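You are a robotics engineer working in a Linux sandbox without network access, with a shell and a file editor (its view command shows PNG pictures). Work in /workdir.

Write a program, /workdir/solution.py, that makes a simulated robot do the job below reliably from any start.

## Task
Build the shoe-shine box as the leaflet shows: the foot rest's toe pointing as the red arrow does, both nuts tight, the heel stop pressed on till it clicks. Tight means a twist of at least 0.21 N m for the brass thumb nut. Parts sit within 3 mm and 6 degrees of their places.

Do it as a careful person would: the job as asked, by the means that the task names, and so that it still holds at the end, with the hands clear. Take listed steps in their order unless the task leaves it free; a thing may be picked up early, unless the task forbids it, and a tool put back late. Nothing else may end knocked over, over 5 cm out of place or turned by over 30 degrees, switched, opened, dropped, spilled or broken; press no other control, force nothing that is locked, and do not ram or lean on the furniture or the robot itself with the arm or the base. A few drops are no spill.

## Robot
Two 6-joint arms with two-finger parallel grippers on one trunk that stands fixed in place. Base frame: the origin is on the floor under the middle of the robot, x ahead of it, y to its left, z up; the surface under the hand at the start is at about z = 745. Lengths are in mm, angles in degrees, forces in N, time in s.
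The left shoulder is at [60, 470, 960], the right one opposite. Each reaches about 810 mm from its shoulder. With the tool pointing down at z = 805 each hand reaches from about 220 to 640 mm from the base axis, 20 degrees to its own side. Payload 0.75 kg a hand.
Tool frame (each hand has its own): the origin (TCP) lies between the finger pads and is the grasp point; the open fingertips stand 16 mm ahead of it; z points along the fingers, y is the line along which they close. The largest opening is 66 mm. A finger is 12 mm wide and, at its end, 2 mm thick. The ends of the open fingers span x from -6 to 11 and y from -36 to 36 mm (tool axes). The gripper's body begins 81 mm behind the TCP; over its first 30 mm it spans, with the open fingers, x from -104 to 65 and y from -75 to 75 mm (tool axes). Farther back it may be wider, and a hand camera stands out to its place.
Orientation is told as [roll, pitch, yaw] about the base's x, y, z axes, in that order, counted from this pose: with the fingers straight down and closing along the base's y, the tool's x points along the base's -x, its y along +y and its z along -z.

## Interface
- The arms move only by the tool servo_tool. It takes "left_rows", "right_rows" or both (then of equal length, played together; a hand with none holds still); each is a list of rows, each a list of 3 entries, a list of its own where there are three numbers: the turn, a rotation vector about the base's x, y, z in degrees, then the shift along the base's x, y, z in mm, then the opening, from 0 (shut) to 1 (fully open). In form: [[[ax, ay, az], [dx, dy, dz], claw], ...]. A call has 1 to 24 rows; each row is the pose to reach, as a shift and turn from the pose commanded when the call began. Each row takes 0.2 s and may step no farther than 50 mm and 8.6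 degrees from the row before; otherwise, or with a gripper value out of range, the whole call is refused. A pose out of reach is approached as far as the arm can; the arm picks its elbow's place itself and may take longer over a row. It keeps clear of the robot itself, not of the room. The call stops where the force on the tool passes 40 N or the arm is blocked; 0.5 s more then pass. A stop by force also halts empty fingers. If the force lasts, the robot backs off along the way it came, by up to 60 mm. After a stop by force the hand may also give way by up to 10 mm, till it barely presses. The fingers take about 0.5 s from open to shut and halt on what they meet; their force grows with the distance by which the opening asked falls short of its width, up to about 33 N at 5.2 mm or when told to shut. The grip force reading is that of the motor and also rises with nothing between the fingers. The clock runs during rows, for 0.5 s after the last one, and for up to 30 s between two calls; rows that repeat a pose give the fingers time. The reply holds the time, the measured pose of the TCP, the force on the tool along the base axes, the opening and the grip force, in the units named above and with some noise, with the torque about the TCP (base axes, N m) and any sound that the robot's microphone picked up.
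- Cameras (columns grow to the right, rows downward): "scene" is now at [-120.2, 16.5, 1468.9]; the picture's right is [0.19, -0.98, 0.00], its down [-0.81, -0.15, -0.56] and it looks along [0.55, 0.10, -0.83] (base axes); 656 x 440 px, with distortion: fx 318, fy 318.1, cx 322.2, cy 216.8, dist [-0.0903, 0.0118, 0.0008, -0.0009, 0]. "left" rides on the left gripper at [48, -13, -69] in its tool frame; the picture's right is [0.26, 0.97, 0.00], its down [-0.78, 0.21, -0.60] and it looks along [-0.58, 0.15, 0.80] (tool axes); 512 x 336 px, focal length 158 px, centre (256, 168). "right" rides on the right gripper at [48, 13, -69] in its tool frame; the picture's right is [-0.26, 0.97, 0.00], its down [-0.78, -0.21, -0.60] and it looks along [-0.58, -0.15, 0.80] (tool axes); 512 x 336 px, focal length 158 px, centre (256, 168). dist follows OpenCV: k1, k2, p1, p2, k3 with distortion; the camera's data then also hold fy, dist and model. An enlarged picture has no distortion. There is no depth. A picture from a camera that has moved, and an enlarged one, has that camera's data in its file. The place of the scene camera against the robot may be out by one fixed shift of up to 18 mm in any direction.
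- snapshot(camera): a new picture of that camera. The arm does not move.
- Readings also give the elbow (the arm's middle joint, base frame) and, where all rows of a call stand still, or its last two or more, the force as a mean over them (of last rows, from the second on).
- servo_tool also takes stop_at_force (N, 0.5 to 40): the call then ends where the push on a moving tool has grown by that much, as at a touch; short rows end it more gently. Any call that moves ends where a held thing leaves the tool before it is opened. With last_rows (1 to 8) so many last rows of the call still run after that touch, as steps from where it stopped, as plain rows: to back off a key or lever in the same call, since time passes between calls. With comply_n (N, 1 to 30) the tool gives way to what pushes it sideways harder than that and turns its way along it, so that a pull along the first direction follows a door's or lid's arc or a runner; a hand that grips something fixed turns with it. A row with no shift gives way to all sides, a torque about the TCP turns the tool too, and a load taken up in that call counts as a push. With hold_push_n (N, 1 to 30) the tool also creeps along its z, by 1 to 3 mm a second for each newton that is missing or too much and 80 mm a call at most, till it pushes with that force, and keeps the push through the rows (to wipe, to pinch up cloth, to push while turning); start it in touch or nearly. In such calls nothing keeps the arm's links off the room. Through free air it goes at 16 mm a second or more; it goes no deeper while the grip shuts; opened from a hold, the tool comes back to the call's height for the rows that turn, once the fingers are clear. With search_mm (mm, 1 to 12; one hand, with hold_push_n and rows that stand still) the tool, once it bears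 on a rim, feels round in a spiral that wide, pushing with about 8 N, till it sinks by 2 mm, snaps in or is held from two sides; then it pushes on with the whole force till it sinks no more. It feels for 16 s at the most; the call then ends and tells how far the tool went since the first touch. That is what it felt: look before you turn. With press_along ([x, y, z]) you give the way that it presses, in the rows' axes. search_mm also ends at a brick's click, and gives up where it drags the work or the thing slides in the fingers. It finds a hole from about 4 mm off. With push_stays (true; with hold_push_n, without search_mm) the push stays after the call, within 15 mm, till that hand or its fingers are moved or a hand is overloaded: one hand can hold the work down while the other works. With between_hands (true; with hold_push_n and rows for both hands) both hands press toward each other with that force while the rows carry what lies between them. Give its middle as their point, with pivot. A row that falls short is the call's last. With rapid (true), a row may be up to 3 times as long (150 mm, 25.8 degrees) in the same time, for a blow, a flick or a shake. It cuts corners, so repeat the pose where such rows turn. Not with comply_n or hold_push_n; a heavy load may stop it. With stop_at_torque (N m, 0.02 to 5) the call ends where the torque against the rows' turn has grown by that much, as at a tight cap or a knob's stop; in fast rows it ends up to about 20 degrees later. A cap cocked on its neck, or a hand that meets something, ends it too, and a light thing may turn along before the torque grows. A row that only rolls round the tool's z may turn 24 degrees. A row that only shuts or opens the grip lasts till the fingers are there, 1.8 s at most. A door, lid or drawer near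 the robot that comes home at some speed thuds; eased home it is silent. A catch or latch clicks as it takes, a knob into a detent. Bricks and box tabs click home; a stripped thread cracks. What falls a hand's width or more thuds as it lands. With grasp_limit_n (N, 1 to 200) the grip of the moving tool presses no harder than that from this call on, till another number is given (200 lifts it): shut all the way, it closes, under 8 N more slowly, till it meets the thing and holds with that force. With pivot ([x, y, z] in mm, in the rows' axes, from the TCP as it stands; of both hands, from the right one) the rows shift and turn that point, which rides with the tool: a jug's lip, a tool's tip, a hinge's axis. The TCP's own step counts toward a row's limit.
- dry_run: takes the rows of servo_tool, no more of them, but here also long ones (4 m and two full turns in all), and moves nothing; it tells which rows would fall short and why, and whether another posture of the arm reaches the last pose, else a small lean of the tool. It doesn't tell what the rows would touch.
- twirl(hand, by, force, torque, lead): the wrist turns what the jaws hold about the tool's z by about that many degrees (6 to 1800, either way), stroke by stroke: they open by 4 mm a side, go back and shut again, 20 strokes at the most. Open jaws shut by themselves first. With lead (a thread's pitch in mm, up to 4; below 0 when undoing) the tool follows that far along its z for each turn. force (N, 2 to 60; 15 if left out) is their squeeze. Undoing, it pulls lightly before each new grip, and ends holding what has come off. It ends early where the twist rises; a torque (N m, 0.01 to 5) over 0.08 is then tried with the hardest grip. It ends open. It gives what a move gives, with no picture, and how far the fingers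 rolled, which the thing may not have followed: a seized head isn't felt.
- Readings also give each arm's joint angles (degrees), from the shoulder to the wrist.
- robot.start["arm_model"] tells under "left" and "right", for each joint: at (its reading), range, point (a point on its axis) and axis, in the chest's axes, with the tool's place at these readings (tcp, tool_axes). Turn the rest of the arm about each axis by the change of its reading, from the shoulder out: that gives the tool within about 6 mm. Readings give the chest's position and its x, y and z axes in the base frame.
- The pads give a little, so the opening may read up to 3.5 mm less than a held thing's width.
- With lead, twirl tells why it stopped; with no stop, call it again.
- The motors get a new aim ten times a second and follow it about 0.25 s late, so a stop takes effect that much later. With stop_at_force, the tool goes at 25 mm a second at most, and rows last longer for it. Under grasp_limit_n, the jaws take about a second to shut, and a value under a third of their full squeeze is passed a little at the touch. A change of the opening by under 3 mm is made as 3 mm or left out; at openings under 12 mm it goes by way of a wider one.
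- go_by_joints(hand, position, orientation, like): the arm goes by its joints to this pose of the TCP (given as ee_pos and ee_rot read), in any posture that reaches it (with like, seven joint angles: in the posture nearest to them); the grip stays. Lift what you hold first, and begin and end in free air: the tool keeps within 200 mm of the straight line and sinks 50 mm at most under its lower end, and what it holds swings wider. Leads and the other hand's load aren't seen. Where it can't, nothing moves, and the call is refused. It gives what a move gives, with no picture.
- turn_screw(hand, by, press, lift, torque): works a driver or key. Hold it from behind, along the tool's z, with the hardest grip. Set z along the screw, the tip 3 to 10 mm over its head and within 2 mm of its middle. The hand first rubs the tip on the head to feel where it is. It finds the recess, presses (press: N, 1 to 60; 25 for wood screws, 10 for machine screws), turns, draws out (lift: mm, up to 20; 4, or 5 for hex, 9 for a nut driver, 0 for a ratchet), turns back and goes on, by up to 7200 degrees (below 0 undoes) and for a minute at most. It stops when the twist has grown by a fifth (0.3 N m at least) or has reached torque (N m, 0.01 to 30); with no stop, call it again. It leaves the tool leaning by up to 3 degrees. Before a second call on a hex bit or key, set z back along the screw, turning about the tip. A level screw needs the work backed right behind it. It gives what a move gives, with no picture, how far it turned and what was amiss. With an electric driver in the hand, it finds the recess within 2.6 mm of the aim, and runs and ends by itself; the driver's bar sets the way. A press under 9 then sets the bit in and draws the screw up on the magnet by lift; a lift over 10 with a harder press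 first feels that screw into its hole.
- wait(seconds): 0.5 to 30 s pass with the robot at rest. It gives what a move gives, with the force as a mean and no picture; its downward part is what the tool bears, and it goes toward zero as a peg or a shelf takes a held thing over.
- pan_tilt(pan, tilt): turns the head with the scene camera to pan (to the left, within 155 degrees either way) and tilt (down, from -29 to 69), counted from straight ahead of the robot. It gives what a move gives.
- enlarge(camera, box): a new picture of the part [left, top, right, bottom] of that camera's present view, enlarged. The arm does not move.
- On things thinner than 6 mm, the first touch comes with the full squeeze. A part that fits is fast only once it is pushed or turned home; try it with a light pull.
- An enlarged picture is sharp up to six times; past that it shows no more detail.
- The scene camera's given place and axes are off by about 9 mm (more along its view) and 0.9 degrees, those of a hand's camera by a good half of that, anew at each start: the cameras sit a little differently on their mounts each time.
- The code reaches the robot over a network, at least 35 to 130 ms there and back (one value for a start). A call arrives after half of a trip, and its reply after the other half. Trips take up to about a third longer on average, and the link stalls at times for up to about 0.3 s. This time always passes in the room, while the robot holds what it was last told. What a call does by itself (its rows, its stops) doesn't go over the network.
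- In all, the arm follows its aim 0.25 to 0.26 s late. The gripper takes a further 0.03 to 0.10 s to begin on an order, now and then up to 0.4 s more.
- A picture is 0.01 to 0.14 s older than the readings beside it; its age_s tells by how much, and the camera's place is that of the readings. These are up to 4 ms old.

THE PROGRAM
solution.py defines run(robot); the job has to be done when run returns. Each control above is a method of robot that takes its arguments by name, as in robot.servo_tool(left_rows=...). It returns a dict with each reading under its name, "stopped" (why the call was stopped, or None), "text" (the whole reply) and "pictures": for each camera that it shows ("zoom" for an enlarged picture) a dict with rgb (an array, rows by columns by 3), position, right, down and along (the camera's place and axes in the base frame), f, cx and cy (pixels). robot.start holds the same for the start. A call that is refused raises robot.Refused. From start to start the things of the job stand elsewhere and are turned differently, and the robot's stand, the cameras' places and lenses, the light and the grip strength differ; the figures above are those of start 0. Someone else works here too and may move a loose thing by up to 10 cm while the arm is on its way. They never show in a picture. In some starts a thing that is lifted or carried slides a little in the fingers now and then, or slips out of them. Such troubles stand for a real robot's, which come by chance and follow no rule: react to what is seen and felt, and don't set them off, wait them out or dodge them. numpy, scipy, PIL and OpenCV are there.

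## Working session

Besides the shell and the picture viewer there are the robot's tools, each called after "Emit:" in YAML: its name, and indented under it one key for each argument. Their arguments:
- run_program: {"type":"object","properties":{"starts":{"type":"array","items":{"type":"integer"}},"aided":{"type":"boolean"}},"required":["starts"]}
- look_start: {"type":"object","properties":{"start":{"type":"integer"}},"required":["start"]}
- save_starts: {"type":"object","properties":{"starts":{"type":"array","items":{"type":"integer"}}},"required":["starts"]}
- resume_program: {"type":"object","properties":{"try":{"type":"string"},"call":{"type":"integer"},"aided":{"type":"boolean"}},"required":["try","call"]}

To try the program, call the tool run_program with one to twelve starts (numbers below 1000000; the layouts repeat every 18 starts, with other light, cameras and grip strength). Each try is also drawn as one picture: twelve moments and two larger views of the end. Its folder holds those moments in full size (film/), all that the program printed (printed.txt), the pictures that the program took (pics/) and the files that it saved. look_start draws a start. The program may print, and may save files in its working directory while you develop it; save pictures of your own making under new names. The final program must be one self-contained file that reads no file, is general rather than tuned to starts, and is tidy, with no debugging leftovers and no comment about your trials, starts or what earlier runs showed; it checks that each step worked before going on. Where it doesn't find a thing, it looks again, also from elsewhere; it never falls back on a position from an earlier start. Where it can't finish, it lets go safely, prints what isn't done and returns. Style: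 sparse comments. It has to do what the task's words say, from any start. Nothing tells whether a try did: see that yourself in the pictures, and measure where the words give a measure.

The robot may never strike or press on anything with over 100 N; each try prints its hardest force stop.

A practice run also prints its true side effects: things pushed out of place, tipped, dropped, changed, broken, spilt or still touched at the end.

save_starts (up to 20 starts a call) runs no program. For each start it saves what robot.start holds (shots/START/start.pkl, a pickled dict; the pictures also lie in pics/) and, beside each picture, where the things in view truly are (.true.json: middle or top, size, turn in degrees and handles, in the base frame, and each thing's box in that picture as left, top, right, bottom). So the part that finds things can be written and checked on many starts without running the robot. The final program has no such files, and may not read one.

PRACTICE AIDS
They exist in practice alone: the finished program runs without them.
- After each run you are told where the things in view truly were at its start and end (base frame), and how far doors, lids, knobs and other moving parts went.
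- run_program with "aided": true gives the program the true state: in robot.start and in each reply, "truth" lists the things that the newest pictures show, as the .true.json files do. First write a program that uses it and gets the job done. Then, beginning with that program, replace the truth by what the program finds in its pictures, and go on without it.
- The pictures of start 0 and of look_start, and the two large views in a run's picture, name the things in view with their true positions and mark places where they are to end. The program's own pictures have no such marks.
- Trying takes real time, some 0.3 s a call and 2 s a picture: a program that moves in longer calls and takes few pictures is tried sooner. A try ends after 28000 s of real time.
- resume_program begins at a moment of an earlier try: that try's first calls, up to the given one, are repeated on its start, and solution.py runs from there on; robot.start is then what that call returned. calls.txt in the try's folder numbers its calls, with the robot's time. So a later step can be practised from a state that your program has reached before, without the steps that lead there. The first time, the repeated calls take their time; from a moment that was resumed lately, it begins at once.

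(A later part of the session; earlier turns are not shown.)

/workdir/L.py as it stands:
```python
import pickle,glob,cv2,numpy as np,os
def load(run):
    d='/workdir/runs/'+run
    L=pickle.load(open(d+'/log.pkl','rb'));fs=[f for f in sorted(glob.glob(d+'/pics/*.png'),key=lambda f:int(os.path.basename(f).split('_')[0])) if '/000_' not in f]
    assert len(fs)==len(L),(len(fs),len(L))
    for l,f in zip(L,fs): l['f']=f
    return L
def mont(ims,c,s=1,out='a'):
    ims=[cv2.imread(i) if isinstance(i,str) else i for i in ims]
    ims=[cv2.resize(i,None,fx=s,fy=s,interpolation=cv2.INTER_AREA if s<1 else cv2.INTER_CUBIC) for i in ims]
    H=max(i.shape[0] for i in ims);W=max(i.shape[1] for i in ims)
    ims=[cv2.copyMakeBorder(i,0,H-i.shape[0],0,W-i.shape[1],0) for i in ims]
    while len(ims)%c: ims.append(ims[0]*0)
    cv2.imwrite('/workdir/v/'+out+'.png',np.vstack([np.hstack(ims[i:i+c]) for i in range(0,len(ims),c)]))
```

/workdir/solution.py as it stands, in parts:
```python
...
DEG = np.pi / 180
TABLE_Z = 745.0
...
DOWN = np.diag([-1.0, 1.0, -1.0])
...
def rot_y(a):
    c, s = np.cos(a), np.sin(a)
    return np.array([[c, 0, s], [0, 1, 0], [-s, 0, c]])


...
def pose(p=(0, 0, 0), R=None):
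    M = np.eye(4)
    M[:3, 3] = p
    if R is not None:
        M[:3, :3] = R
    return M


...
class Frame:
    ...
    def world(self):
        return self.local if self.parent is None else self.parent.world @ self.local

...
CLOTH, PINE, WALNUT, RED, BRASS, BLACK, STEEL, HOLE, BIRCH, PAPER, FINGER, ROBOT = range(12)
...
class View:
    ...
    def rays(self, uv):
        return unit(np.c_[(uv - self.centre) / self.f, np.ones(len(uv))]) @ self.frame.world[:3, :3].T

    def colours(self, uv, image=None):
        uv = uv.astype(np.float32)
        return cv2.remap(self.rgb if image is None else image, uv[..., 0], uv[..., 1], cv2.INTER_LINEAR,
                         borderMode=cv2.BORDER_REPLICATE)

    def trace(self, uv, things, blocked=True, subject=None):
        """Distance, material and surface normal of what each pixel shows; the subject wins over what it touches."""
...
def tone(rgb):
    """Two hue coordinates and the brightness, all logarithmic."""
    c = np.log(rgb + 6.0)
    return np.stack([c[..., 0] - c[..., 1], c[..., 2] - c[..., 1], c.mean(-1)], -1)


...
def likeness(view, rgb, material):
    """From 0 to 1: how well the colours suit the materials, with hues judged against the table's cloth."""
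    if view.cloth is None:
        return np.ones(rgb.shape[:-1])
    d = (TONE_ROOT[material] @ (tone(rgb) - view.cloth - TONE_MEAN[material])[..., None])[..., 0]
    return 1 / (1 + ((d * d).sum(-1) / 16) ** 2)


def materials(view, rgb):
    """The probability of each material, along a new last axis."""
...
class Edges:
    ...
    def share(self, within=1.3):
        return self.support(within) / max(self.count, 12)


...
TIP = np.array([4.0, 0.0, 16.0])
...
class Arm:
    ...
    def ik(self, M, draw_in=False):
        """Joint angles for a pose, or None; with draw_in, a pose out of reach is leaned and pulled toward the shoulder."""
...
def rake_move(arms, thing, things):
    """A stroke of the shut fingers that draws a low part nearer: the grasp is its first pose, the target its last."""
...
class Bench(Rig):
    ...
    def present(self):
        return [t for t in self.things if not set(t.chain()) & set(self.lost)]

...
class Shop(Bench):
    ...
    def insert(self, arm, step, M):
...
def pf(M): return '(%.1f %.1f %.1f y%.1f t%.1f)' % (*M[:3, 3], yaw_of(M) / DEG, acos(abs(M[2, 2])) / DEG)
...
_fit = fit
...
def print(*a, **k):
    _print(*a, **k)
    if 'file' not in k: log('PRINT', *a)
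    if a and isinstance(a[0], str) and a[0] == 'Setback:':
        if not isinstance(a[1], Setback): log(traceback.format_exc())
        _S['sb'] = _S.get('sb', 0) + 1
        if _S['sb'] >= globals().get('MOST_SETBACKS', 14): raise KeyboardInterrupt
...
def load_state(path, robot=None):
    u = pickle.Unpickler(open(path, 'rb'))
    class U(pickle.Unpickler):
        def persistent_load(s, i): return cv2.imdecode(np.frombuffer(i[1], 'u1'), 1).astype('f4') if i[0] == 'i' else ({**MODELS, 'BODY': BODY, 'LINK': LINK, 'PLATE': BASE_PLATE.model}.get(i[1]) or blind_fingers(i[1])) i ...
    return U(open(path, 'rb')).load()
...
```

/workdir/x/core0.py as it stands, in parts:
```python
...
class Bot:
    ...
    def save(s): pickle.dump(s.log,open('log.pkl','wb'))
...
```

```bash
cd /workdir; export OMP_NUM_THREADS=1 OPENBLAS_NUM_THREADS=1; cat > /tmp/t.py <<'E'
import sys; sys.path.insert(0,'/workdir')
from solution import *
job,n,_=load_state('/workdir/runs/027_start119/ck/524.pkl')
arm=job.arms[1]
for z in (4,7,11,14,18,27):
    best=[]
    for tilt in range(30,70,4):
        ok=[r for r in range(600,820,2) if arm.ik(pose(np.array([60+r,-470,TABLE_Z+z])-rot_y(-tilt*DEG)@DOWN@TIP,rot_y(-tilt*DEG)@DOWN)) is not None]
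        best.append((tilt,max(ok,default=0)))
    print(z,best)
things=job.present()
rail=[t for t in things if t.kind=='rail' and t.parent is None][0]
print(rake_move(job.arms,rail,things))
print(rake_move(job.arms,rail,[t for t in things if t.kind!='heel stop']))
E
cd /tmp; python3 /tmp/t.py
```

```text
4 [(30, 696), (34, 708), (38, 718), (42, 726), (46, 734), (50, 740), (54, 744), (58, 0), (62, 0), (66, 0)]
7 [(30, 698), (34, 708), (38, 718), (42, 726), (46, 734), (50, 740), (54, 744), (58, 0), (62, 0), (66, 0)]
11 [(30, 698), (34, 710), (38, 720), (42, 728), (46, 736), (50, 742), (54, 746), (58, 0), (62, 0), (66, 0)]
14 [(30, 698), (34, 710), (38, 720), (42, 730), (46, 736), (50, 744), (54, 748), (58, 0), (62, 0), (66, 0)]
18 [(30, 700), (34, 710), (38, 722), (42, 730), (46, 738), (50, 744), (54, 750), (58, 752), (62, 0), (66, 0)]
27 [(30, 702), (34, 712), (38, 724), (42, 732), (46, 742), (50, 748), (54, 754), (58, 756), (62, 0), (66, 0)]
None
Move(cost=np.float64(2.376731048240799), arm=<solution.Arm object at 0x7feadfacf250>, grasp=Grasp(pose=array([[  0.7 ,   0.16,  -0.7 , -19.28],
       [  0.11,  -0.99,  -0.11,  64.17],
       [ -0.71,  -0.  ,  -0.71,  21.1 ],
       [  0.  ,   0.  ,   0.  ,   1.  ]]), width=0, opening=0, cost=0, fine=False), target=array([[ 0.82,  0.16, -0.55, 69.71],
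       [ 0.13, -0.99, -0.09, 78.16],
       [-0.56, -0.  , -0.83, 22.49],
       [ 0.  ,  0.  ,  0.  ,  1.  ]]))
```

```bash
cd /workdir; python3 -c "
import L
d='runs/027_start134/ov/'
L.mont([d+'362_0.jpg',d+'385_0.jpg',d+'389_0.jpg',d+'394_0.jpg'],2,1)"; ls runs/027_start134/dump | tr '\n' ' ' | cut -c1-1500; ls runs/027_start134
```

```text
005.pkl 007.pkl 056.pkl 057.pkl 058.pkl 059.pkl 060.pkl 061.pkl 066.pkl 069.pkl 072.pkl 075.pkl 078.pkl 079.pkl 082.pkl 083.pkl 088.pkl 091.pkl 094.pkl 097.pkl 100.pkl 101.pkl 104.pkl 105.pkl 108.pkl 113.pkl 116.pkl 119.pkl 122.pkl 123.pkl 126.pkl 127.pkl 128.pkl 131.pkl 136.pkl 139.pkl 142.pkl 145.pkl 148.pkl 149.pkl 153.pkl 160.pkl 163.pkl 166.pkl 169.pkl 172.pkl 176.pkl 185.pkl 188.pkl 191.pkl 194.pkl 197.pkl 201.pkl 208.pkl 211.pkl 214.pkl 217.pkl 221.pkl 228.pkl 231.pkl 234.pkl 237.pkl 241.pkl 247.pkl 250.pkl 253.pkl 256.pkl 259.pkl 262.pkl 266.pkl 270.pkl 278.pkl 280.pkl 296.pkl 297.pkl 298.pkl 299.pkl 301.pkl 306.pkl 309.pkl 312.pkl 315.pkl 318.pkl 321.pkl 324.pkl 327.pkl 331.pkl 335.pkl 340.pkl 343.pkl 346.pkl 349.pkl 352.pkl 355.pkl 358.pkl 362.pkl 372.pkl 381.pkl 389.pkl 391.pkl 393.pkl 398.pkl 401.pkl 404.pkl 407.pkl 410.pkl 414.pkl 419.pkl 422.pkl 425.pkl 428.pkl 431.pkl 435.pkl 440.pkl 443.pkl 446.pkl 449.pkl 452.pkl 456.pkl 465.pkl 468.pkl 471.pkl 476.pkl 479.pkl 482.pkl 485.pkl 488.pkl 491.pkl 493.pkl 502.pkl 505.pkl 508.pkl 511.pkl 516.pkl 519.pkl 522.pkl 530.pkl 533.pkl 536.pkl 544.pkl 547.pkl 550.pkl 558.pkl 561.pkl 564.pkl 572.pkl 575.pkl 578.pkl 586.pkl 589.pkl 592.pkl 600.pkl 603.pkl 606.pkl 614.pkl 617.pkl 620.pkl 628.pkl 631.pkl 634.pkl 
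calls.txt
ck
dump
film
film.png
log.txt
moves.pkl
ov
pics
printed.txt
replies.txt
solution.py
```

View /workdir/v/a.png

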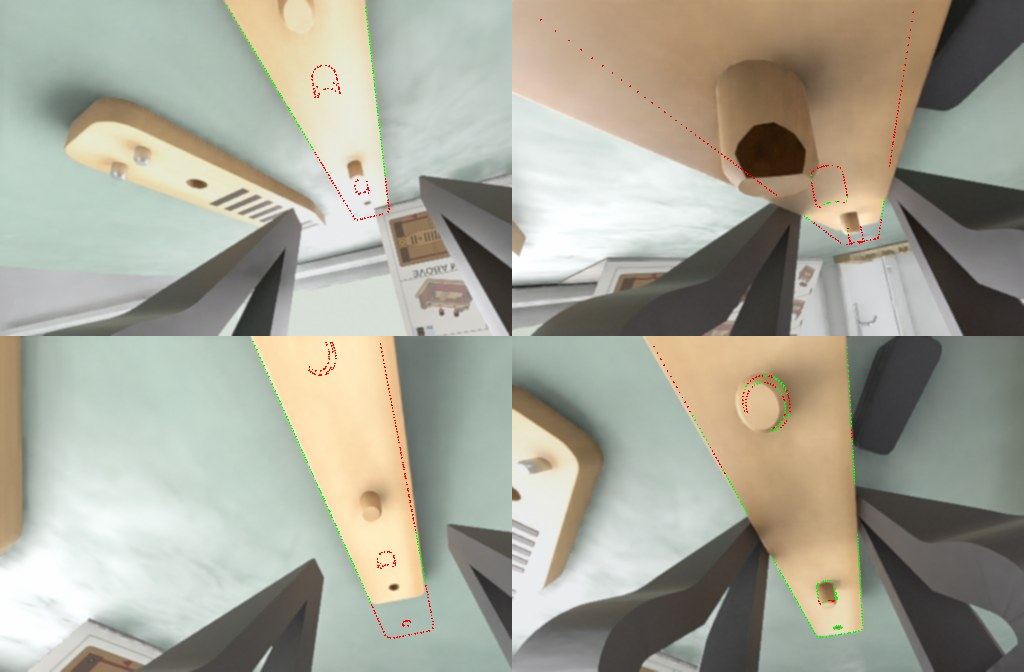

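```bash
cd /workdir; python3 -c "
import L,cv2
d='runs/027_start134/ov/'
im=cv2.imread(d+'007_0.jpg');print(im.shape)
L.mont([im],1,0.75)"; head -30 runs/027_start134/log.txt | cut -c1-200; cat shots/8/pics/000_scene.true.json | python3 -c "
import json,sys
for t in json.load(sys.stdin): print(t)" | cut -c1-200
```

```text
(696, 1811, 3)
   0  reset L t0 c1
   1  reset R t1 c1
   2  calibrate_mounts t2 c1
  12   fit#1 x:0.89/263 x:0.88/276 x:0.83/279 | T[0.3 -3.7 6.1 0.0 0.2 0.2]
  12   fit#2 x:0.89/265 x:0.89/281 x:0.83/282 | T[-0.0 -0.0 0.1 0.0 0.0 0.0]
  12   fit#3 x:0.82/258 x:0.83/272 x:0.82/275 | T[-4.2 -2.4 4.9 0.3 0.3 0.5]
  12   fit#4 x:0.82/258 x:0.83/272 x:0.82/275 | T[-0.0 -0.0 0.0 -0.0 0.0 0.0]
  12  first_survey t10 c2
  21   fit#5 floo:0.66/246 | T[1.7 -2.9 24.5 -0.2 -0.3 0.4] floo[3.9 1.0 0.0 0.0 0.0 -1.1]
  21   fit#6 leaf:0.73/221 | leaf[-5.0 -1.5 0.1 0.0 0.0 -0.1]
  21   fit#7 floo:0.66/246 leaf:0.77/221 rack:0.36/207 divi:0.82/196 side:0.60/239 side:0.69/223 end :0.57/81 end :0.47/140 | T[-1.5 1.3 2.8 0.1 0.1 -0.1] floo[-0.3 -0.3 -0.0 0.0 -0.0 0.1] leaf[-0.0 0
  21  calibrate_joints t16 c22
  49   fit#8 floo:0.83/269 | T[-10.3 4.8 2.0 0.4 -0.6 -3.1]
  49   fit#9 floo:0.69/275 | T[6.0 10.0 3.9 -0.8 1.1 -3.1]
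  49   fit#10 floo:0.82/209 | T[2.9 7.6 7.2 0.1 -0.3 -2.7]
  49   fit#11 floo:0.68/250 | T[-9.1 5.1 3.7 -0.7 -0.5 -3.3]
  49   fit#12 floo:0.74/310 | T[-5.7 -8.3 5.4 0.4 -0.0 -3.3]
  49   fit#13 floo:0.70/247 | T[-4.4 -12.5 -1.0 1.6 -0.2 -2.8]
  49   fit#14 floo:0.81/337 | T[-14.7 -2.4 0.5 2.0 -3.6 -2.2]
  49   fit#15 floo:0.70/269 | T[7.6 13.7 -1.1 -3.6 2.1 -3.2]
  49   fit#16 floo:0.73/260 | T[-6.9 11.8 2.4 -2.4 -2.7 -2.0]
  49   fit#17 floo:0.73/335 | T[-14.8 1.2 -0.0 -0.4 -3.8 -3.4]
  49   fit#18 floo:0.83/266 | T[-0.2 -14.5 0.7 3.6 0.8 -3.3]
  49   fit#19 floo:0.64/230 | T[-2.6 -16.7 -2.6 4.7 -0.1 -2.2]
  49   fit#20 floo:0.83/268 | T[-0.2 0.1 0.0 -0.0 0.1 -0.1]
  49   fit#21 floo:0.68/274 | T[0.4 0.1 -0.1 0.1 0.3 -0.0]
  49   fit#22 floo:0.81/210 | T[-0.2 0.9 0.6 0.1 0.2 0.2]
  49   fit#23 floo:0.68/250 | T[0.3 0.3 -0.5 -0.2 0.2 -0.1]
  49   fit#24 floo:0.74/310 | T[-0.1 0.2 0.3 -0.0 0.0 -0.0]
  49   fit#25 floo:0.72/245 | T[0.6 -1.1 -0.1 0.0 -0.0 -0.1]
time_s
things
```

View /workdir/v/a.png

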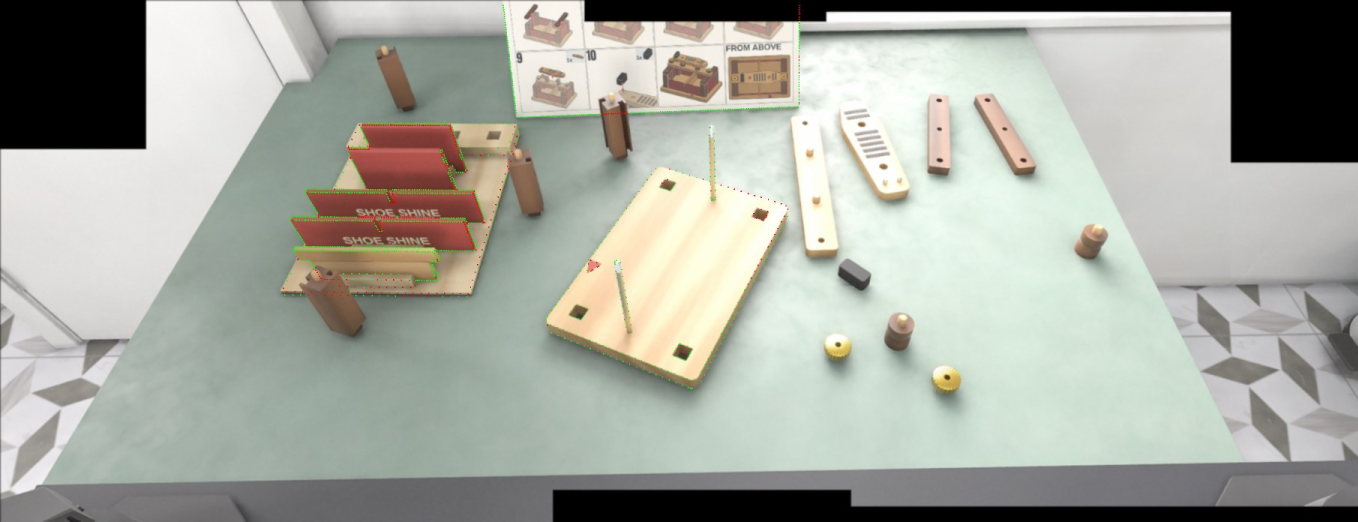

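```bash
cd /workdir; export OMP_NUM_THREADS=1 OPENBLAS_NUM_THREADS=1; cat > /tmp/t.py <<'E'
import sys; sys.path.insert(0,'/workdir')
from solution import *
import json,glob
tr=json.load(open('/workdir/shots/8/pics/000_scene.true.json'))['things']
for t in tr: print({k:v for k,v in t.items() if k!='box'})
cks=sorted(int(f.split('/')[-1][:-4]) for f in glob.glob('/workdir/runs/027_start134/ck/*.pkl'))
job,n,_=load_state('/workdir/runs/027_start134/ck/%d.pkl'%cks[0])
for t in job.things: print(t.kind,pf(t.world))
E
cd /tmp; python3 /tmp/t.py; ls /workdir/runs/027_start134/pics | head -30 | tr '\n' ' '; ls /workdir/runs; du -sh /workdir/runs; df -h /workdir | tail -1
```

```text
{'name': 'shine box floor', 'centre': [474.0, 61.0, 817.0], 'size': [280.0, 190.0, 143.0], 'yaw': 155.0, 'tilt': 0, 'foot_top_z': [745.0, 888.0]}
{'name': 'grooved corner post', 'centre': [394.0, 430.0, 800.0], 'size': [28.0, 28.0, 110.0], 'yaw': 159.0, 'tilt': 0, 'foot_top_z': [745.0, 855.0]}
{'name': 'grooved corner post', 'centre': [799.0, 473.0, 800.0], 'size': [28.0, 28.0, 110.0], 'yaw': -156.0, 'tilt': 0, 'foot_top_z': [745.0, 855.0]}
{'name': 'grooved corner post', 'centre': [683.0, 144.0, 800.0], 'size': [28.0, 28.0, 110.0], 'yaw': -59.0, 'tilt': 0, 'foot_top_z': [745.0, 855.0]}
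{'name': 'grooved corner post', 'centre': [577.0, 249.0, 800.0], 'size': [28.0, 28.0, 110.0], 'yaw': 103.0, 'tilt': 0, 'foot_top_z': [745.0, 855.0]}
{'name': 'notched side wall', 'centre': [513.0, 416.0, 778.0], 'size': [209.0, 6.0, 55.0], 'yaw': -92.0, 'tilt': 0, 'foot_top_z': [751.0, 806.0]}
{'name': 'tall end wall', 'centre': [607.0, 413.0, 792.0], 'size': [117.0, 6.0, 83.0], 'yaw': -92.0, 'tilt': 0, 'foot_top_z': [751.0, 834.0]}
{'name': 'notched side wall', 'centre': [560.0, 414.0, 778.0], 'size': [209.0, 6.0, 55.0], 'yaw': -92.0, 'tilt': 0, 'foot_top_z': [751.0, 806.0]}
{'name': 'tall end wall', 'centre': [654.0, 411.0, 792.0], 'size': [117.0, 6.0, 83.0], 'yaw': -92.0, 'tilt': 0, 'foot_top_z': [751.0, 834.0]}
{'name': 'eared divider', 'centre': [466.0, 418.0, 778.0], 'size': [163.0, 6.0, 55.0], 'yaw': -92.0, 'tilt': 0, 'foot_top_z': [751.0, 806.0]}
{'name': 'cross rail', 'centre': [714.0, -310.0, 752.0], 'size': [28.0, 160.0, 14.0], 'yaw': -101.0, 'tilt': 0, 'foot_top_z': [745.0, 759.0]}
{'name': 'turned pillar', 'centre': [495.0, -450.0, 767.0], 'size': [28.0, 28.0, 45.0], 'yaw': -175.0, 'tilt': 0, 'foot_top_z': [745.0, 790.0]}
{'name': 'cross rail', 'centre': [712.0, -403.0, 752.0], 'size': [28.0, 160.0, 14.0], 'yaw': 97.0, 'tilt': 0, 'foot_top_z': [745.0, 759.0]}
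{'name': 'turned pillar', 'centre': [368.0, -192.0, 767.0], 'size': [28.0, 28.0, 45.0], 'yaw': -163.0, 'tilt': 0, 'foot_top_z': [745.0, 790.0]}
{'name': 'long bridge bar', 'centre': [620.0, -120.0, 757.0], 'size': [256.0, 40.0, 25.0], 'yaw': 0.0, 'tilt': 0, 'foot_top_z': [745.0, 770.0]}
{'name': 'sole-shaped foot rest', 'centre': [685.0, -209.0, 756.0], 'size': [195.0, 59.0, 22.0], 'yaw': 11.0, 'tilt': 0, 'foot_top_z': [745.0, 767.0]}
floor (482.2 63.2 745.0 y155.6 t0.1)
leaflet (787.2 99.5 745.2 y2.7 t0.1)
rack (562.4 416.1 745.9 y-1.3 t0.2)
divider (468.5 418.2 752.1 y88.7 t0.2)
side wall (515.5 417.2 752.0 y88.7 t0.2)
side wall (562.4 416.1 751.9 y88.7 t0.2)
end wall (609.4 415.1 751.7 y88.7 t0.2)
end wall (656.4 414.0 751.6 y88.7 t0.2)
bridge (653.8 -115.7 745.0 y0.9 t0.0)
foot rest (695.1 -204.3 745.3 y11.5 t0.0)
rail (726.0 -398.5 745.0 y97.7 t0.0)
rail (727.0 -305.6 745.0 y79.2 t0.0)
post (583.2 252.2 745.0 y17.5 t0.0)
post (800.5 477.8 745.0 y24.8 t0.0)
post (398.1 431.3 744.9 y68.3 t0.0)
post (691.3 148.2 744.9 y32.3 t0.0)
pillar (379.7 -191.0 745.0 y-0.5 t0.0)
pillar (509.8 -448.2 745.0 y1.0 t0.0)
nut (321.9 -233.1 745.0 y-0.9 t0.0)
nut (363.9 -121.6 745.0 y1.0 t0.0)
heel stop (468.7 -153.2 745.0 y136.1 t0.0)
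000_left.json 000_left.png 000_right.json 000_right.png 000_scene.json 000_scene.png 006_zoom.json 006_zoom.png 007_zoom.json 007_zoom.png 009_zoom.json 009_zoom.png 010_zoom.json 010_zoom.png 012_zoom.json 012_zoom.png 013_zoom.json 013_zoom.png 017_scene.json 017_scene.png 018_zoom.json 018_zoom.png 019_zoom.json 019_zoom.png 020_zoom.json 020_zoom.png 021_zoom.json 021_zoom.png 022_zoom.json 022_zoom.png 002_start0
003_start0
003_start1
003_start12
003_start7
004_start0
005_start0
006_start0
006_start1
006_start10
006_start11
006_start2
006_start3
006_start4
006_start5
006_start6
006_start7
006_start8
006_start9
007_start12
007_start13
007_start14
007_start15
007_start16
007_start17
008_start0
008_start1
009_start1
010_start1
011_start0
012_start0
012_start4
013_start0
014_start0
015_start0
015_start2
016_start0
016_start14
016_start2
016_start4
017_start0
017_start14
017_start2
017_start4
018_start0
018_start14
018_start4
018_start5
018_start8
019_start14
020_start0
020_start4
020_start5
020_start8
021_start0
022_start0
023_start0
024_start0
025_start0
027_start109
027_start119
027_start121
027_start134
2.3G	/workdir/runs
/dev/vda        252G  4.0G   78G   5% /
```

```bash
cd /workdir; export OMP_NUM_THREADS=1 OPENBLAS_NUM_THREADS=1; ls -d runs/*/dump | tr '\n' ' '; cat > x/colours.py <<'E'
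import sys; sys.path.insert(0,'/workdir')
from solution import *
from solution import _fit
import glob,pickle
out=[]
for run in sys.argv[2:]:
    fs=sorted(glob.glob('/workdir/runs/%s/dump/*.pkl'%run))
    for f in fs[1:2]+fs[2::5]:
        try: pairs,free,things,reach=load_state(f)
        except Exception as e: print('skip',f,e); break
        es,_=_fit(pairs,free,things,reach)
        if max(e.share() for e in es)<0.55: continue
        for v in dict.fromkeys(v for v,_ in pairs):
            uv=np.random.default_rng(0).uniform((6,6),v.size-7,(2500,2))
            ms=[v.trace(uv+d,things)[1] for d in ((0,0),(5,0),(-5,0),(0,5),(0,-5))]
            d,m,n=v.trace(uv,things)
            p=v.frame.world[:3,3]+v.rays(uv)*d[:,None]
            ok=np.all([x==m for x in ms],0)&(p[:,0]>230)&(p[:,0]<780)&(abs(p[:,1]-50)<520)
            rgb=v.colours(uv[None])[0]
            ok&=rgb.max(1)>3
            out.append(np.c_[m,rgb,np.tile(v.cloth[:2],(len(m),1)),np.full(len(m),int(run.split('start')[1])),np.full(len(m),v.size[0]!=512)][ok])
np.save(sys.argv[1],np.vstack(out))
E
(python3 x/colours.py /tmp/c1.npy 027_start134 027_start109 020_start0 020_start4 & python3 x/colours.py /tmp/c2.npy 027_start119 027_start121 020_start5 020_start8 019_start14; wait) 2>&1 | tail; python3 -c "import matplotlib; print(matplotlib.__version__)"
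```

```text
runs/020_start0/dump runs/020_start4/dump runs/020_start5/dump runs/020_start8/dump runs/021_start0/dump runs/022_start0/dump runs/023_start0/dump runs/024_start0/dump runs/025_start0/dump runs/027_start109/dump runs/027_start119/dump runs/027_start121/dump runs/027_start134/dump Traceback (most recent call last):
  File "<string>", line 1, in <module>
    import matplotlib; print(matplotlib.__version__)
    ^^^^^^^^^^^^^^^^^
ModuleNotFoundError: No module named 'matplotlib'
```

```bash
cd /workdir; export OMP_NUM_THREADS=1 OPENBLAS_NUM_THREADS=1; cat > /tmp/t.py <<'E'
import sys; sys.path.insert(0,'/workdir')
from solution import *
D=np.vstack([np.load('/tmp/c1.npy'),np.load('/tmp/c2.npy')]);print(D.shape)
for m,name in ((PINE,'pine'),(CLOTH,'cloth'),(BIRCH,'birch'),(WALNUT,'walnut'),(BRASS,'brass')):
    X=D[D[:,0]==m]; t=tone(X[:,1:4]); t[:,:2]-=X[:,4:6]; top=X[:,1:4].max(1)
    L=likeness(type('V',(),dict(cloth=np.zeros(3)))(),np.exp(np.c_[t[:,2]-(t[:,0]+t[:,1])/3+t[:,0],t[:,2]-(t[:,0]+t[:,1])/3,t[:,2]-(t[:,0]+t[:,1])/3+t[:,1]])-6,np.full(len(X),m))
    print(name)
    for a,b in ((0,60),(60,120),(120,170),(170,200),(200,220),(220,235),(235,243),(243,249),(249,253),(253,256)):
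        k=(top>=a)&(top<b)
        if k.sum()>20: print('  %3d-%3d n%6d'%(a,b,k.sum()),'rgb',np.median(X[k,1:4],0),'h0',np.percentile(t[k,0],[5,50,95]),'h1',np.percentile(t[k,1],[5,50,95]),'br %.2f'%np.median(t[k,2]),'like',np.percentile(L[k],[10,50]))
for s in np.unique(D[:,6]):
    for c in (0,1):
        X=D[(D[:,6]==s)&(D[:,7]==c)]; print(s,c,np.unique(X[:,4:6].round(3),axis=0).tolist(),'pine sat %.2f'%(X[X[:,0]==PINE][:,1:4].max(1)>243).mean(), 'cloth',np.median(X[X[:,0]==CLOTH][:,1:4],0))
E
cd /tmp; python3 /tmp/t.py
```

```text
(857803, 8)
pine
    0- 60 n  7181 rgb [47.94 28.72 14.04] h0 [0.44 0.54 0.68] h1 [-0.54 -0.38 -0.24] br 3.51 like [0.05 0.2 ]
   60-120 n 41177 rgb [97.28 66.05 38.91] h0 [0.39 0.46 0.56] h1 [-0.44 -0.32 -0.23] br 4.24 like [0.31 0.71]
  120-170 n 83020 rgb [148.85 108.    67.  ] h0 [0.35 0.41 0.48] h1 [-0.37 -0.29 -0.23] br 4.69 like [0.8  0.98]
  170-200 n 67436 rgb [184.47 139.54  88.64] h0 [0.34 0.37 0.42] h1 [-0.34 -0.28 -0.23] br 4.93 like [0.98 1.  ]
  200-220 n 30181 rgb [208.5  160.84 105.92] h0 [0.32 0.36 0.4 ] h1 [-0.32 -0.27 -0.21] br 5.07 like [0.97 1.  ]
  220-235 n 11228 rgb [226.41 175.94 119.06] h0 [0.25 0.34 0.39] h1 [-0.31 -0.26 -0.18] br 5.16 like [0.91 0.99]
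  235-243 n  3974 rgb [238.61 187.73 130.  ] h0 [0.21 0.34 0.39] h1 [-0.3  -0.25 -0.16] br 5.23 like [0.78 0.98]
  243-249 n  2442 rgb [245.89 194.12 134.59] h0 [0.24 0.33 0.39] h1 [-0.29 -0.25 -0.19] br 5.26 like [0.86 0.97]
  249-253 n  1747 rgb [251.   201.95 144.  ] h0 [0.2  0.31 0.38] h1 [-0.29 -0.24 -0.18] br 5.30 like [0.7  0.97]
  253-256 n  5925 rgb [254.46 222.13 162.28] h0 [0.11 0.24 0.34] h1 [-0.27 -0.21 -0.11] br 5.37 like [0.17 0.75]
cloth
    0- 60 n  1030 rgb [47.54 49.66 41.82] h0 [-0.01  0.06  0.39] h1 [-0.2  -0.03  0.09] br 3.95 like [0.   0.43]
   60-120 n118751 rgb [ 95.06 106.    89.74] h0 [-0.02  0.    0.03] h1 [-0.03 -0.    0.02] br 4.63 like [0.97 1.  ]
  120-170 n146202 rgb [120.05 134.   116.77] h0 [-0.02 -0.    0.03] h1 [-0.02  0.    0.03] br 4.86 like [0.95 0.99]
  170-200 n 16637 rgb [163.   181.   167.67] h0 [-0.01  0.01  0.05] h1 [-0.01  0.01  0.04] br 5.17 like [0.86 0.94]
  200-220 n  6401 rgb [186.12 208.   193.  ] h0 [-0.01  0.01  0.07] h1 [-0.01 -0.    0.04] br 5.31 like [0.79 0.87]
  220-235 n  2507 rgb [211.   227.41 214.91] h0 [0.   0.05 0.09] h1 [-0.01  0.02  0.05] br 5.41 like [0.72 0.84]
  235-243 n   866 rgb [222.53 238.   227.34] h0 [0.01 0.06 0.11] h1 [-0.    0.03  0.06] br 5.46 like [0.57 0.79]
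  243-249 n   279 rgb [234.44 244.88 240.82] h0 [0.03 0.09 0.14] h1 [-0.15  0.06  0.07] br 5.50 like [0.44 0.59]
  249-253 n    89 rgb [241.62 250.   247.75] h0 [0.04 0.1  0.12] h1 [-0.04  0.06  0.08] br 5.53 like [0.38 0.53]
  253-256 n    46 rgb [253.33 254.59 249.6 ] h0 [0.07 0.11 0.13] h1 [-0.14  0.06  0.08] br 5.55 like [0.06 0.43]
birch
    0- 60 n  2060 rgb [48.02 35.95 21.78] h0 [0.28 0.36 0.48] h1 [-0.37 -0.25 -0.15] br 3.68 like [0.22 0.74]
   60-120 n  5594 rgb [94.12 76.6  53.19] h0 [0.25 0.31 0.37] h1 [-0.27 -0.2  -0.14] br 4.37 like [0.86 0.99]
  120-170 n  8551 rgb [148.   125.25  88.72] h0 [0.24 0.27 0.32] h1 [-0.24 -0.18 -0.14] br 4.82 like [0.95 0.99]
  170-200 n  3315 rgb [179.61 155.81 116.34] h0 [0.23 0.25 0.29] h1 [-0.22 -0.16 -0.13] br 5.04 like [0.94 0.97]
  200-220 n   517 rgb [206.1  176.14 129.39] h0 [0.23 0.25 0.27] h1 [-0.19 -0.14 -0.12] br 5.16 like [0.92 0.95]
  220-235 n    71 rgb [222.93 188.94 136.34] h0 [0.22 0.24 0.26] h1 [-0.16 -0.14 -0.12] br 5.22 like [0.92 0.94]
walnut
    0- 60 n 18617 rgb [46.95 29.22 17.56] h0 [0.38 0.51 0.68] h1 [-0.39 -0.24 -0.07] br 3.57 like [0.29 0.92]
   60-120 n 50591 rgb [84.   57.31 40.55] h0 [0.34 0.46 0.56] h1 [-0.31 -0.17 -0.02] br 4.16 like [0.81 0.96]
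  120-170 n  7902 rgb [133.    94.96  74.  ] h0 [0.33 0.44 0.51] h1 [-0.21 -0.11 -0.01] br 4.64 like [0.78 0.94]
  170-200 n   519 rgb [185.   134.58 103.25] h0 [0.22 0.45 0.5 ] h1 [-0.22 -0.17  0.06] br 4.97 like [0.57 0.7 ]
  200-220 n   119 rgb [207.72 178.7  167.01] h0 [0.18 0.27 0.44] h1 [-0.16  0.01  0.1 ] br 5.24 like [0.74 0.89]
  220-235 n    63 rgb [226.94 194.06 178.88] h0 [0.17 0.28 0.34] h1 [-0.03  0.01  0.08] br 5.33 like [0.81 0.89]
brass
    0- 60 n    91 rgb [49.72 31.88  4.47] h0 [0.17 0.45 0.7 ] h1 [-1.52 -1.05  0.03] br 3.34 like [0.06 0.34]
   60-120 n  1092 rgb [96.61 68.33 17.89] h0 [0.22 0.4  0.66] h1 [-1.5  -1.03 -0.52] br 4.04 like [0.34 0.88]
  120-170 n  1816 rgb [144.19 108.24  34.8 ] h0 [0.31 0.37 0.56] h1 [-1.15 -0.91 -0.23] br 4.49 like [0.4  0.98]
  170-200 n   704 rgb [182.12 143.37  54.09] h0 [0.27 0.34 0.38] h1 [-0.99 -0.82 -0.25] br 4.79 like [0.4  0.98]
  200-220 n   318 rgb [209.22 167.64  67.75] h0 [0.2  0.32 0.37] h1 [-0.93 -0.73 -0.26] br 4.96 like [0.43 0.98]
  220-235 n   193 rgb [227.57 189.89  82.6 ] h0 [0.14 0.29 0.36] h1 [-0.9  -0.68 -0.17] br 5.08 like [0.46 0.98]
  235-243 n    76 rgb [238.53 208.55  99.6 ] h0 [0.13 0.23 0.33] h1 [-0.81 -0.58 -0.16] br 5.17 like [0.96 0.99]
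  243-249 n    48 rgb [246.11 213.63  96.22] h0 [0.13 0.24 0.34] h1 [-0.86 -0.65 -0.09] br 5.19 like [0.95 0.98]
  249-253 n    60 rgb [251.44 227.24 104.79] h0 [0.12 0.22 0.32] h1 [-0.79 -0.6  -0.04] br 5.24 like [0.96 0.98]
  253-256 n    91 rgb [254.28 248.84 137.34] h0 [0.11 0.15 0.26] h1 [-0.7  -0.46  0.08] br 5.36 like [0.87 0.96]
0.0 0 [[-0.161, -0.144], [-0.092, -0.18]] pine sat 0.00 cloth [ 99.06 113.    95.  ]
0.0 1 [[-0.143, -0.143]] pine sat 0.00 cloth [108.05 125.   108.  ]
4.0 0 [[-0.076, -0.208], [-0.067, -0.202]] pine sat 0.00 cloth [108.25 116.81  94.  ]
4.0 1 [[-0.091, -0.196]] pine sat 0.00 cloth [105.19 115.35  93.84]
5.0 0 [[-0.127, -0.13], [-0.105, -0.136]] pine sat 0.00 cloth [111.03 125.65 109.55]
5.0 1 [[-0.131, -0.125]] pine sat 0.00 cloth [119.4  134.6  117.31]
8.0 0 [[-0.1, -0.135], [-0.08, -0.153]] pine sat 0.00 cloth [116.12 127.69 108.54]
8.0 1 [[-0.14, -0.083]] pine sat 0.00 cloth [119.01 138.85 125.5 ]
109.0 0 [[-0.071, -0.177], [-0.068, -0.154]] pine sat 0.11 cloth [130.24 141.41 119.19]
109.0 1 [[-0.092, -0.137]] pine sat 0.00 cloth [115.   126.53 109.  ]
119.0 0 [[-0.073, -0.174], [-0.064, -0.174]] pine sat 0.00 cloth [92.33 99.81 83.  ]
119.0 1 [[-0.094, -0.167]] pine sat 0.00 cloth [ 96.94 106.74  89.75]
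121.0 0 [[-0.14, -0.095], [-0.099, -0.121]] pine sat 0.00 cloth [105.03 121.   108.25]
121.0 1 [[-0.107, -0.083]] pine sat 0.00 cloth [112.78 126.62 115.2 ]
134.0 0 [[-0.139, -0.072], [-0.133, -0.061]] pine sat 0.12 cloth [145.   164.88 153.88]
134.0 1 [[-0.108, -0.082]] pine sat 0.38 cloth [165.81 182.11 168.86]
```

```bash
cd /workdir; export OMP_NUM_THREADS=1 OPENBLAS_NUM_THREADS=1; cat > /tmp/t.py <<'E'
import sys; sys.path.insert(0,'/workdir')
from solution import *
import L
pairs,free,things,reach=load_state('/workdir/runs/027_start134/dump/007.pkl')
v=pairs[0][0]
k=1/0.75
for name,pts in (('bridge',[(803,130),(807,160),(812,185),(818,215),(824,235)]),('foot',[(853,112),(862,135),(878,160),(893,180)]),('cloth',[(835,130),(900,120),(790,150),(850,200)]),('floor',[(670,260),(720,240)])):
    for p in pts:
        rgb=v.rgb[int(p[1]*k),int(p[0]*k)]; print(name,rgb,tone(rgb)-v.cloth,materials(v,rgb)[[CLOTH,PINE,WALNUT,BRASS,BIRCH,PAPER]])
pal=np.array([(0,120,0),(0,200,255),(20,60,110),(0,0,255),(0,255,255),(0,0,0),(0,0,0),(0,0,0),(150,200,200),(255,255,255),(0,0,0),(0,0,0)],'f4')
ims=[]
for f,sl in (('007',np.s_[80:416,900:1412]),('362',np.s_[:,:])):
    v=load_state('/workdir/runs/027_start134/dump/%s.pkl'%f)[0][0][0]
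    ims+=[v.rgb[sl][:,:,::-1].astype('u1'),(materials(v,v.rgb[sl])@pal).astype('u1')]
L.mont(ims,2,1)
E
cd /tmp; python3 /tmp/t.py
```

```text
bridge [254. 254. 254.] [0.11 0.08 5.56] [0.11 0.   0.03 0.18 0.   0.67]
bridge [255. 249. 204.] [ 0.13 -0.11  5.48] [0.   0.02 0.   0.81 0.11 0.06]
bridge [255. 255. 249.] [0.11 0.06 5.56] [0.13 0.   0.01 0.13 0.   0.72]
bridge [255. 255. 234.] [ 0.11 -0.    5.54] [0.08 0.01 0.   0.2  0.01 0.7 ]
bridge [255. 255. 227.] [ 0.11 -0.03  5.53] [0.04 0.01 0.   0.41 0.03 0.52]
foot [159. 150. 146.] [0.16 0.06 5.06] [0.   0.   0.01 0.   0.   0.98]
foot [218. 217. 207.] [0.11 0.04 5.39] [0.07 0.   0.   0.05 0.   0.88]
foot [255. 254. 250.] [0.11 0.07 5.56] [0.1  0.   0.01 0.12 0.   0.76]
foot [255. 255. 251.] [0.11 0.07 5.56] [0.12 0.   0.01 0.14 0.   0.71]
cloth [233. 239. 228.] [0.08 0.04 5.48] [0.49 0.   0.   0.2  0.   0.3 ]
cloth [245. 255. 243.] [0.07 0.04 5.54] [0.63 0.   0.   0.24 0.   0.12]
cloth [179. 187. 176.] [0.07 0.02 5.23] [0.87 0.   0.   0.07 0.   0.06]
cloth [233. 246. 232.] [0.06 0.03 5.49] [0.76 0.   0.   0.19 0.   0.05]
floor [255. 241. 192.] [ 0.16 -0.14  5.45] [0.   0.05 0.   0.62 0.31 0.02]
floor [255. 255. 225.] [ 0.11 -0.04  5.52] [0.03 0.01 0.   0.48 0.03 0.44]
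```

View /workdir/v/a.png

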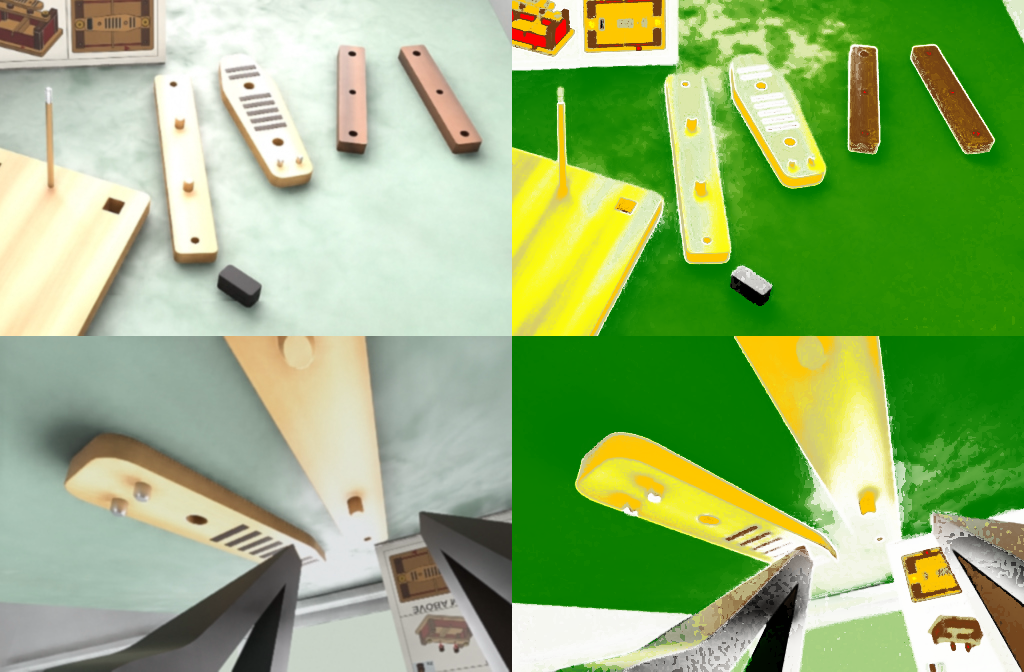

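```bash
cd /workdir; grep -l -E "locate\(|first_survey" t*.py x/*.py; ls -la x
```

```text
t17.py
t18.py
x/tail.py
x/world.py
total 11460
drwxr-xr-x 2 agent agent    4096 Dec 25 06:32 .
drwxr-xr-x 9 agent agent    4096 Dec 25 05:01 ..
-rw-r--r-- 1 agent agent  385561 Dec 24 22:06 armdata.pkl
-rw-r--r-- 1 agent agent   52418 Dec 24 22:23 cams.pkl
-rw-r--r-- 1 agent agent 4546462 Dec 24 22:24 col.pkl
-rw-r--r-- 1 agent agent 6581408 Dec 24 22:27 col2.pkl
-rw-r--r-- 1 agent agent    1079 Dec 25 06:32 colours.py
-rw-r--r-- 1 agent agent    4710 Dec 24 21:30 core0.py
-rw-r--r-- 1 agent agent     567 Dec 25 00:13 dd.py
-rw-r--r-- 1 agent agent    4066 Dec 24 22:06 dv.py
-rw-r--r-- 1 agent agent    5529 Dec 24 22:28 dv2.py
-rw-r--r-- 1 agent agent    2483 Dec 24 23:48 e1.py
-rw-r--r-- 1 agent agent    2492 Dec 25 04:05 e2.py
-rw-r--r-- 1 agent agent     217 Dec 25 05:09 e3.py
-rw-r--r-- 1 agent agent     322 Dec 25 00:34 ed.py
-rw-r--r-- 1 agent agent    1244 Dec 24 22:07 kin.py
-rw-r--r-- 1 agent agent    9667 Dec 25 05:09 mock.py
-rw-r--r-- 1 agent agent    6321 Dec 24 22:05 mounts.pkl
-rw-r--r-- 1 agent agent     278 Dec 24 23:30 mv.py
-rw-r--r-- 1 agent agent     774 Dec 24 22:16 plot.py
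-rw-r--r-- 1 agent agent    2783 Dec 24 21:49 pm.py
-rw-r--r-- 1 agent agent     839 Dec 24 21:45 rect.py
-rw-r--r-- 1 agent agent    9467 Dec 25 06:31 tail.py
-rw-r--r-- 1 agent agent    1336 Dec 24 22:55 world.py
-rw-r--r-- 1 agent agent   52756 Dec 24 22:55 worlds.pkl
```

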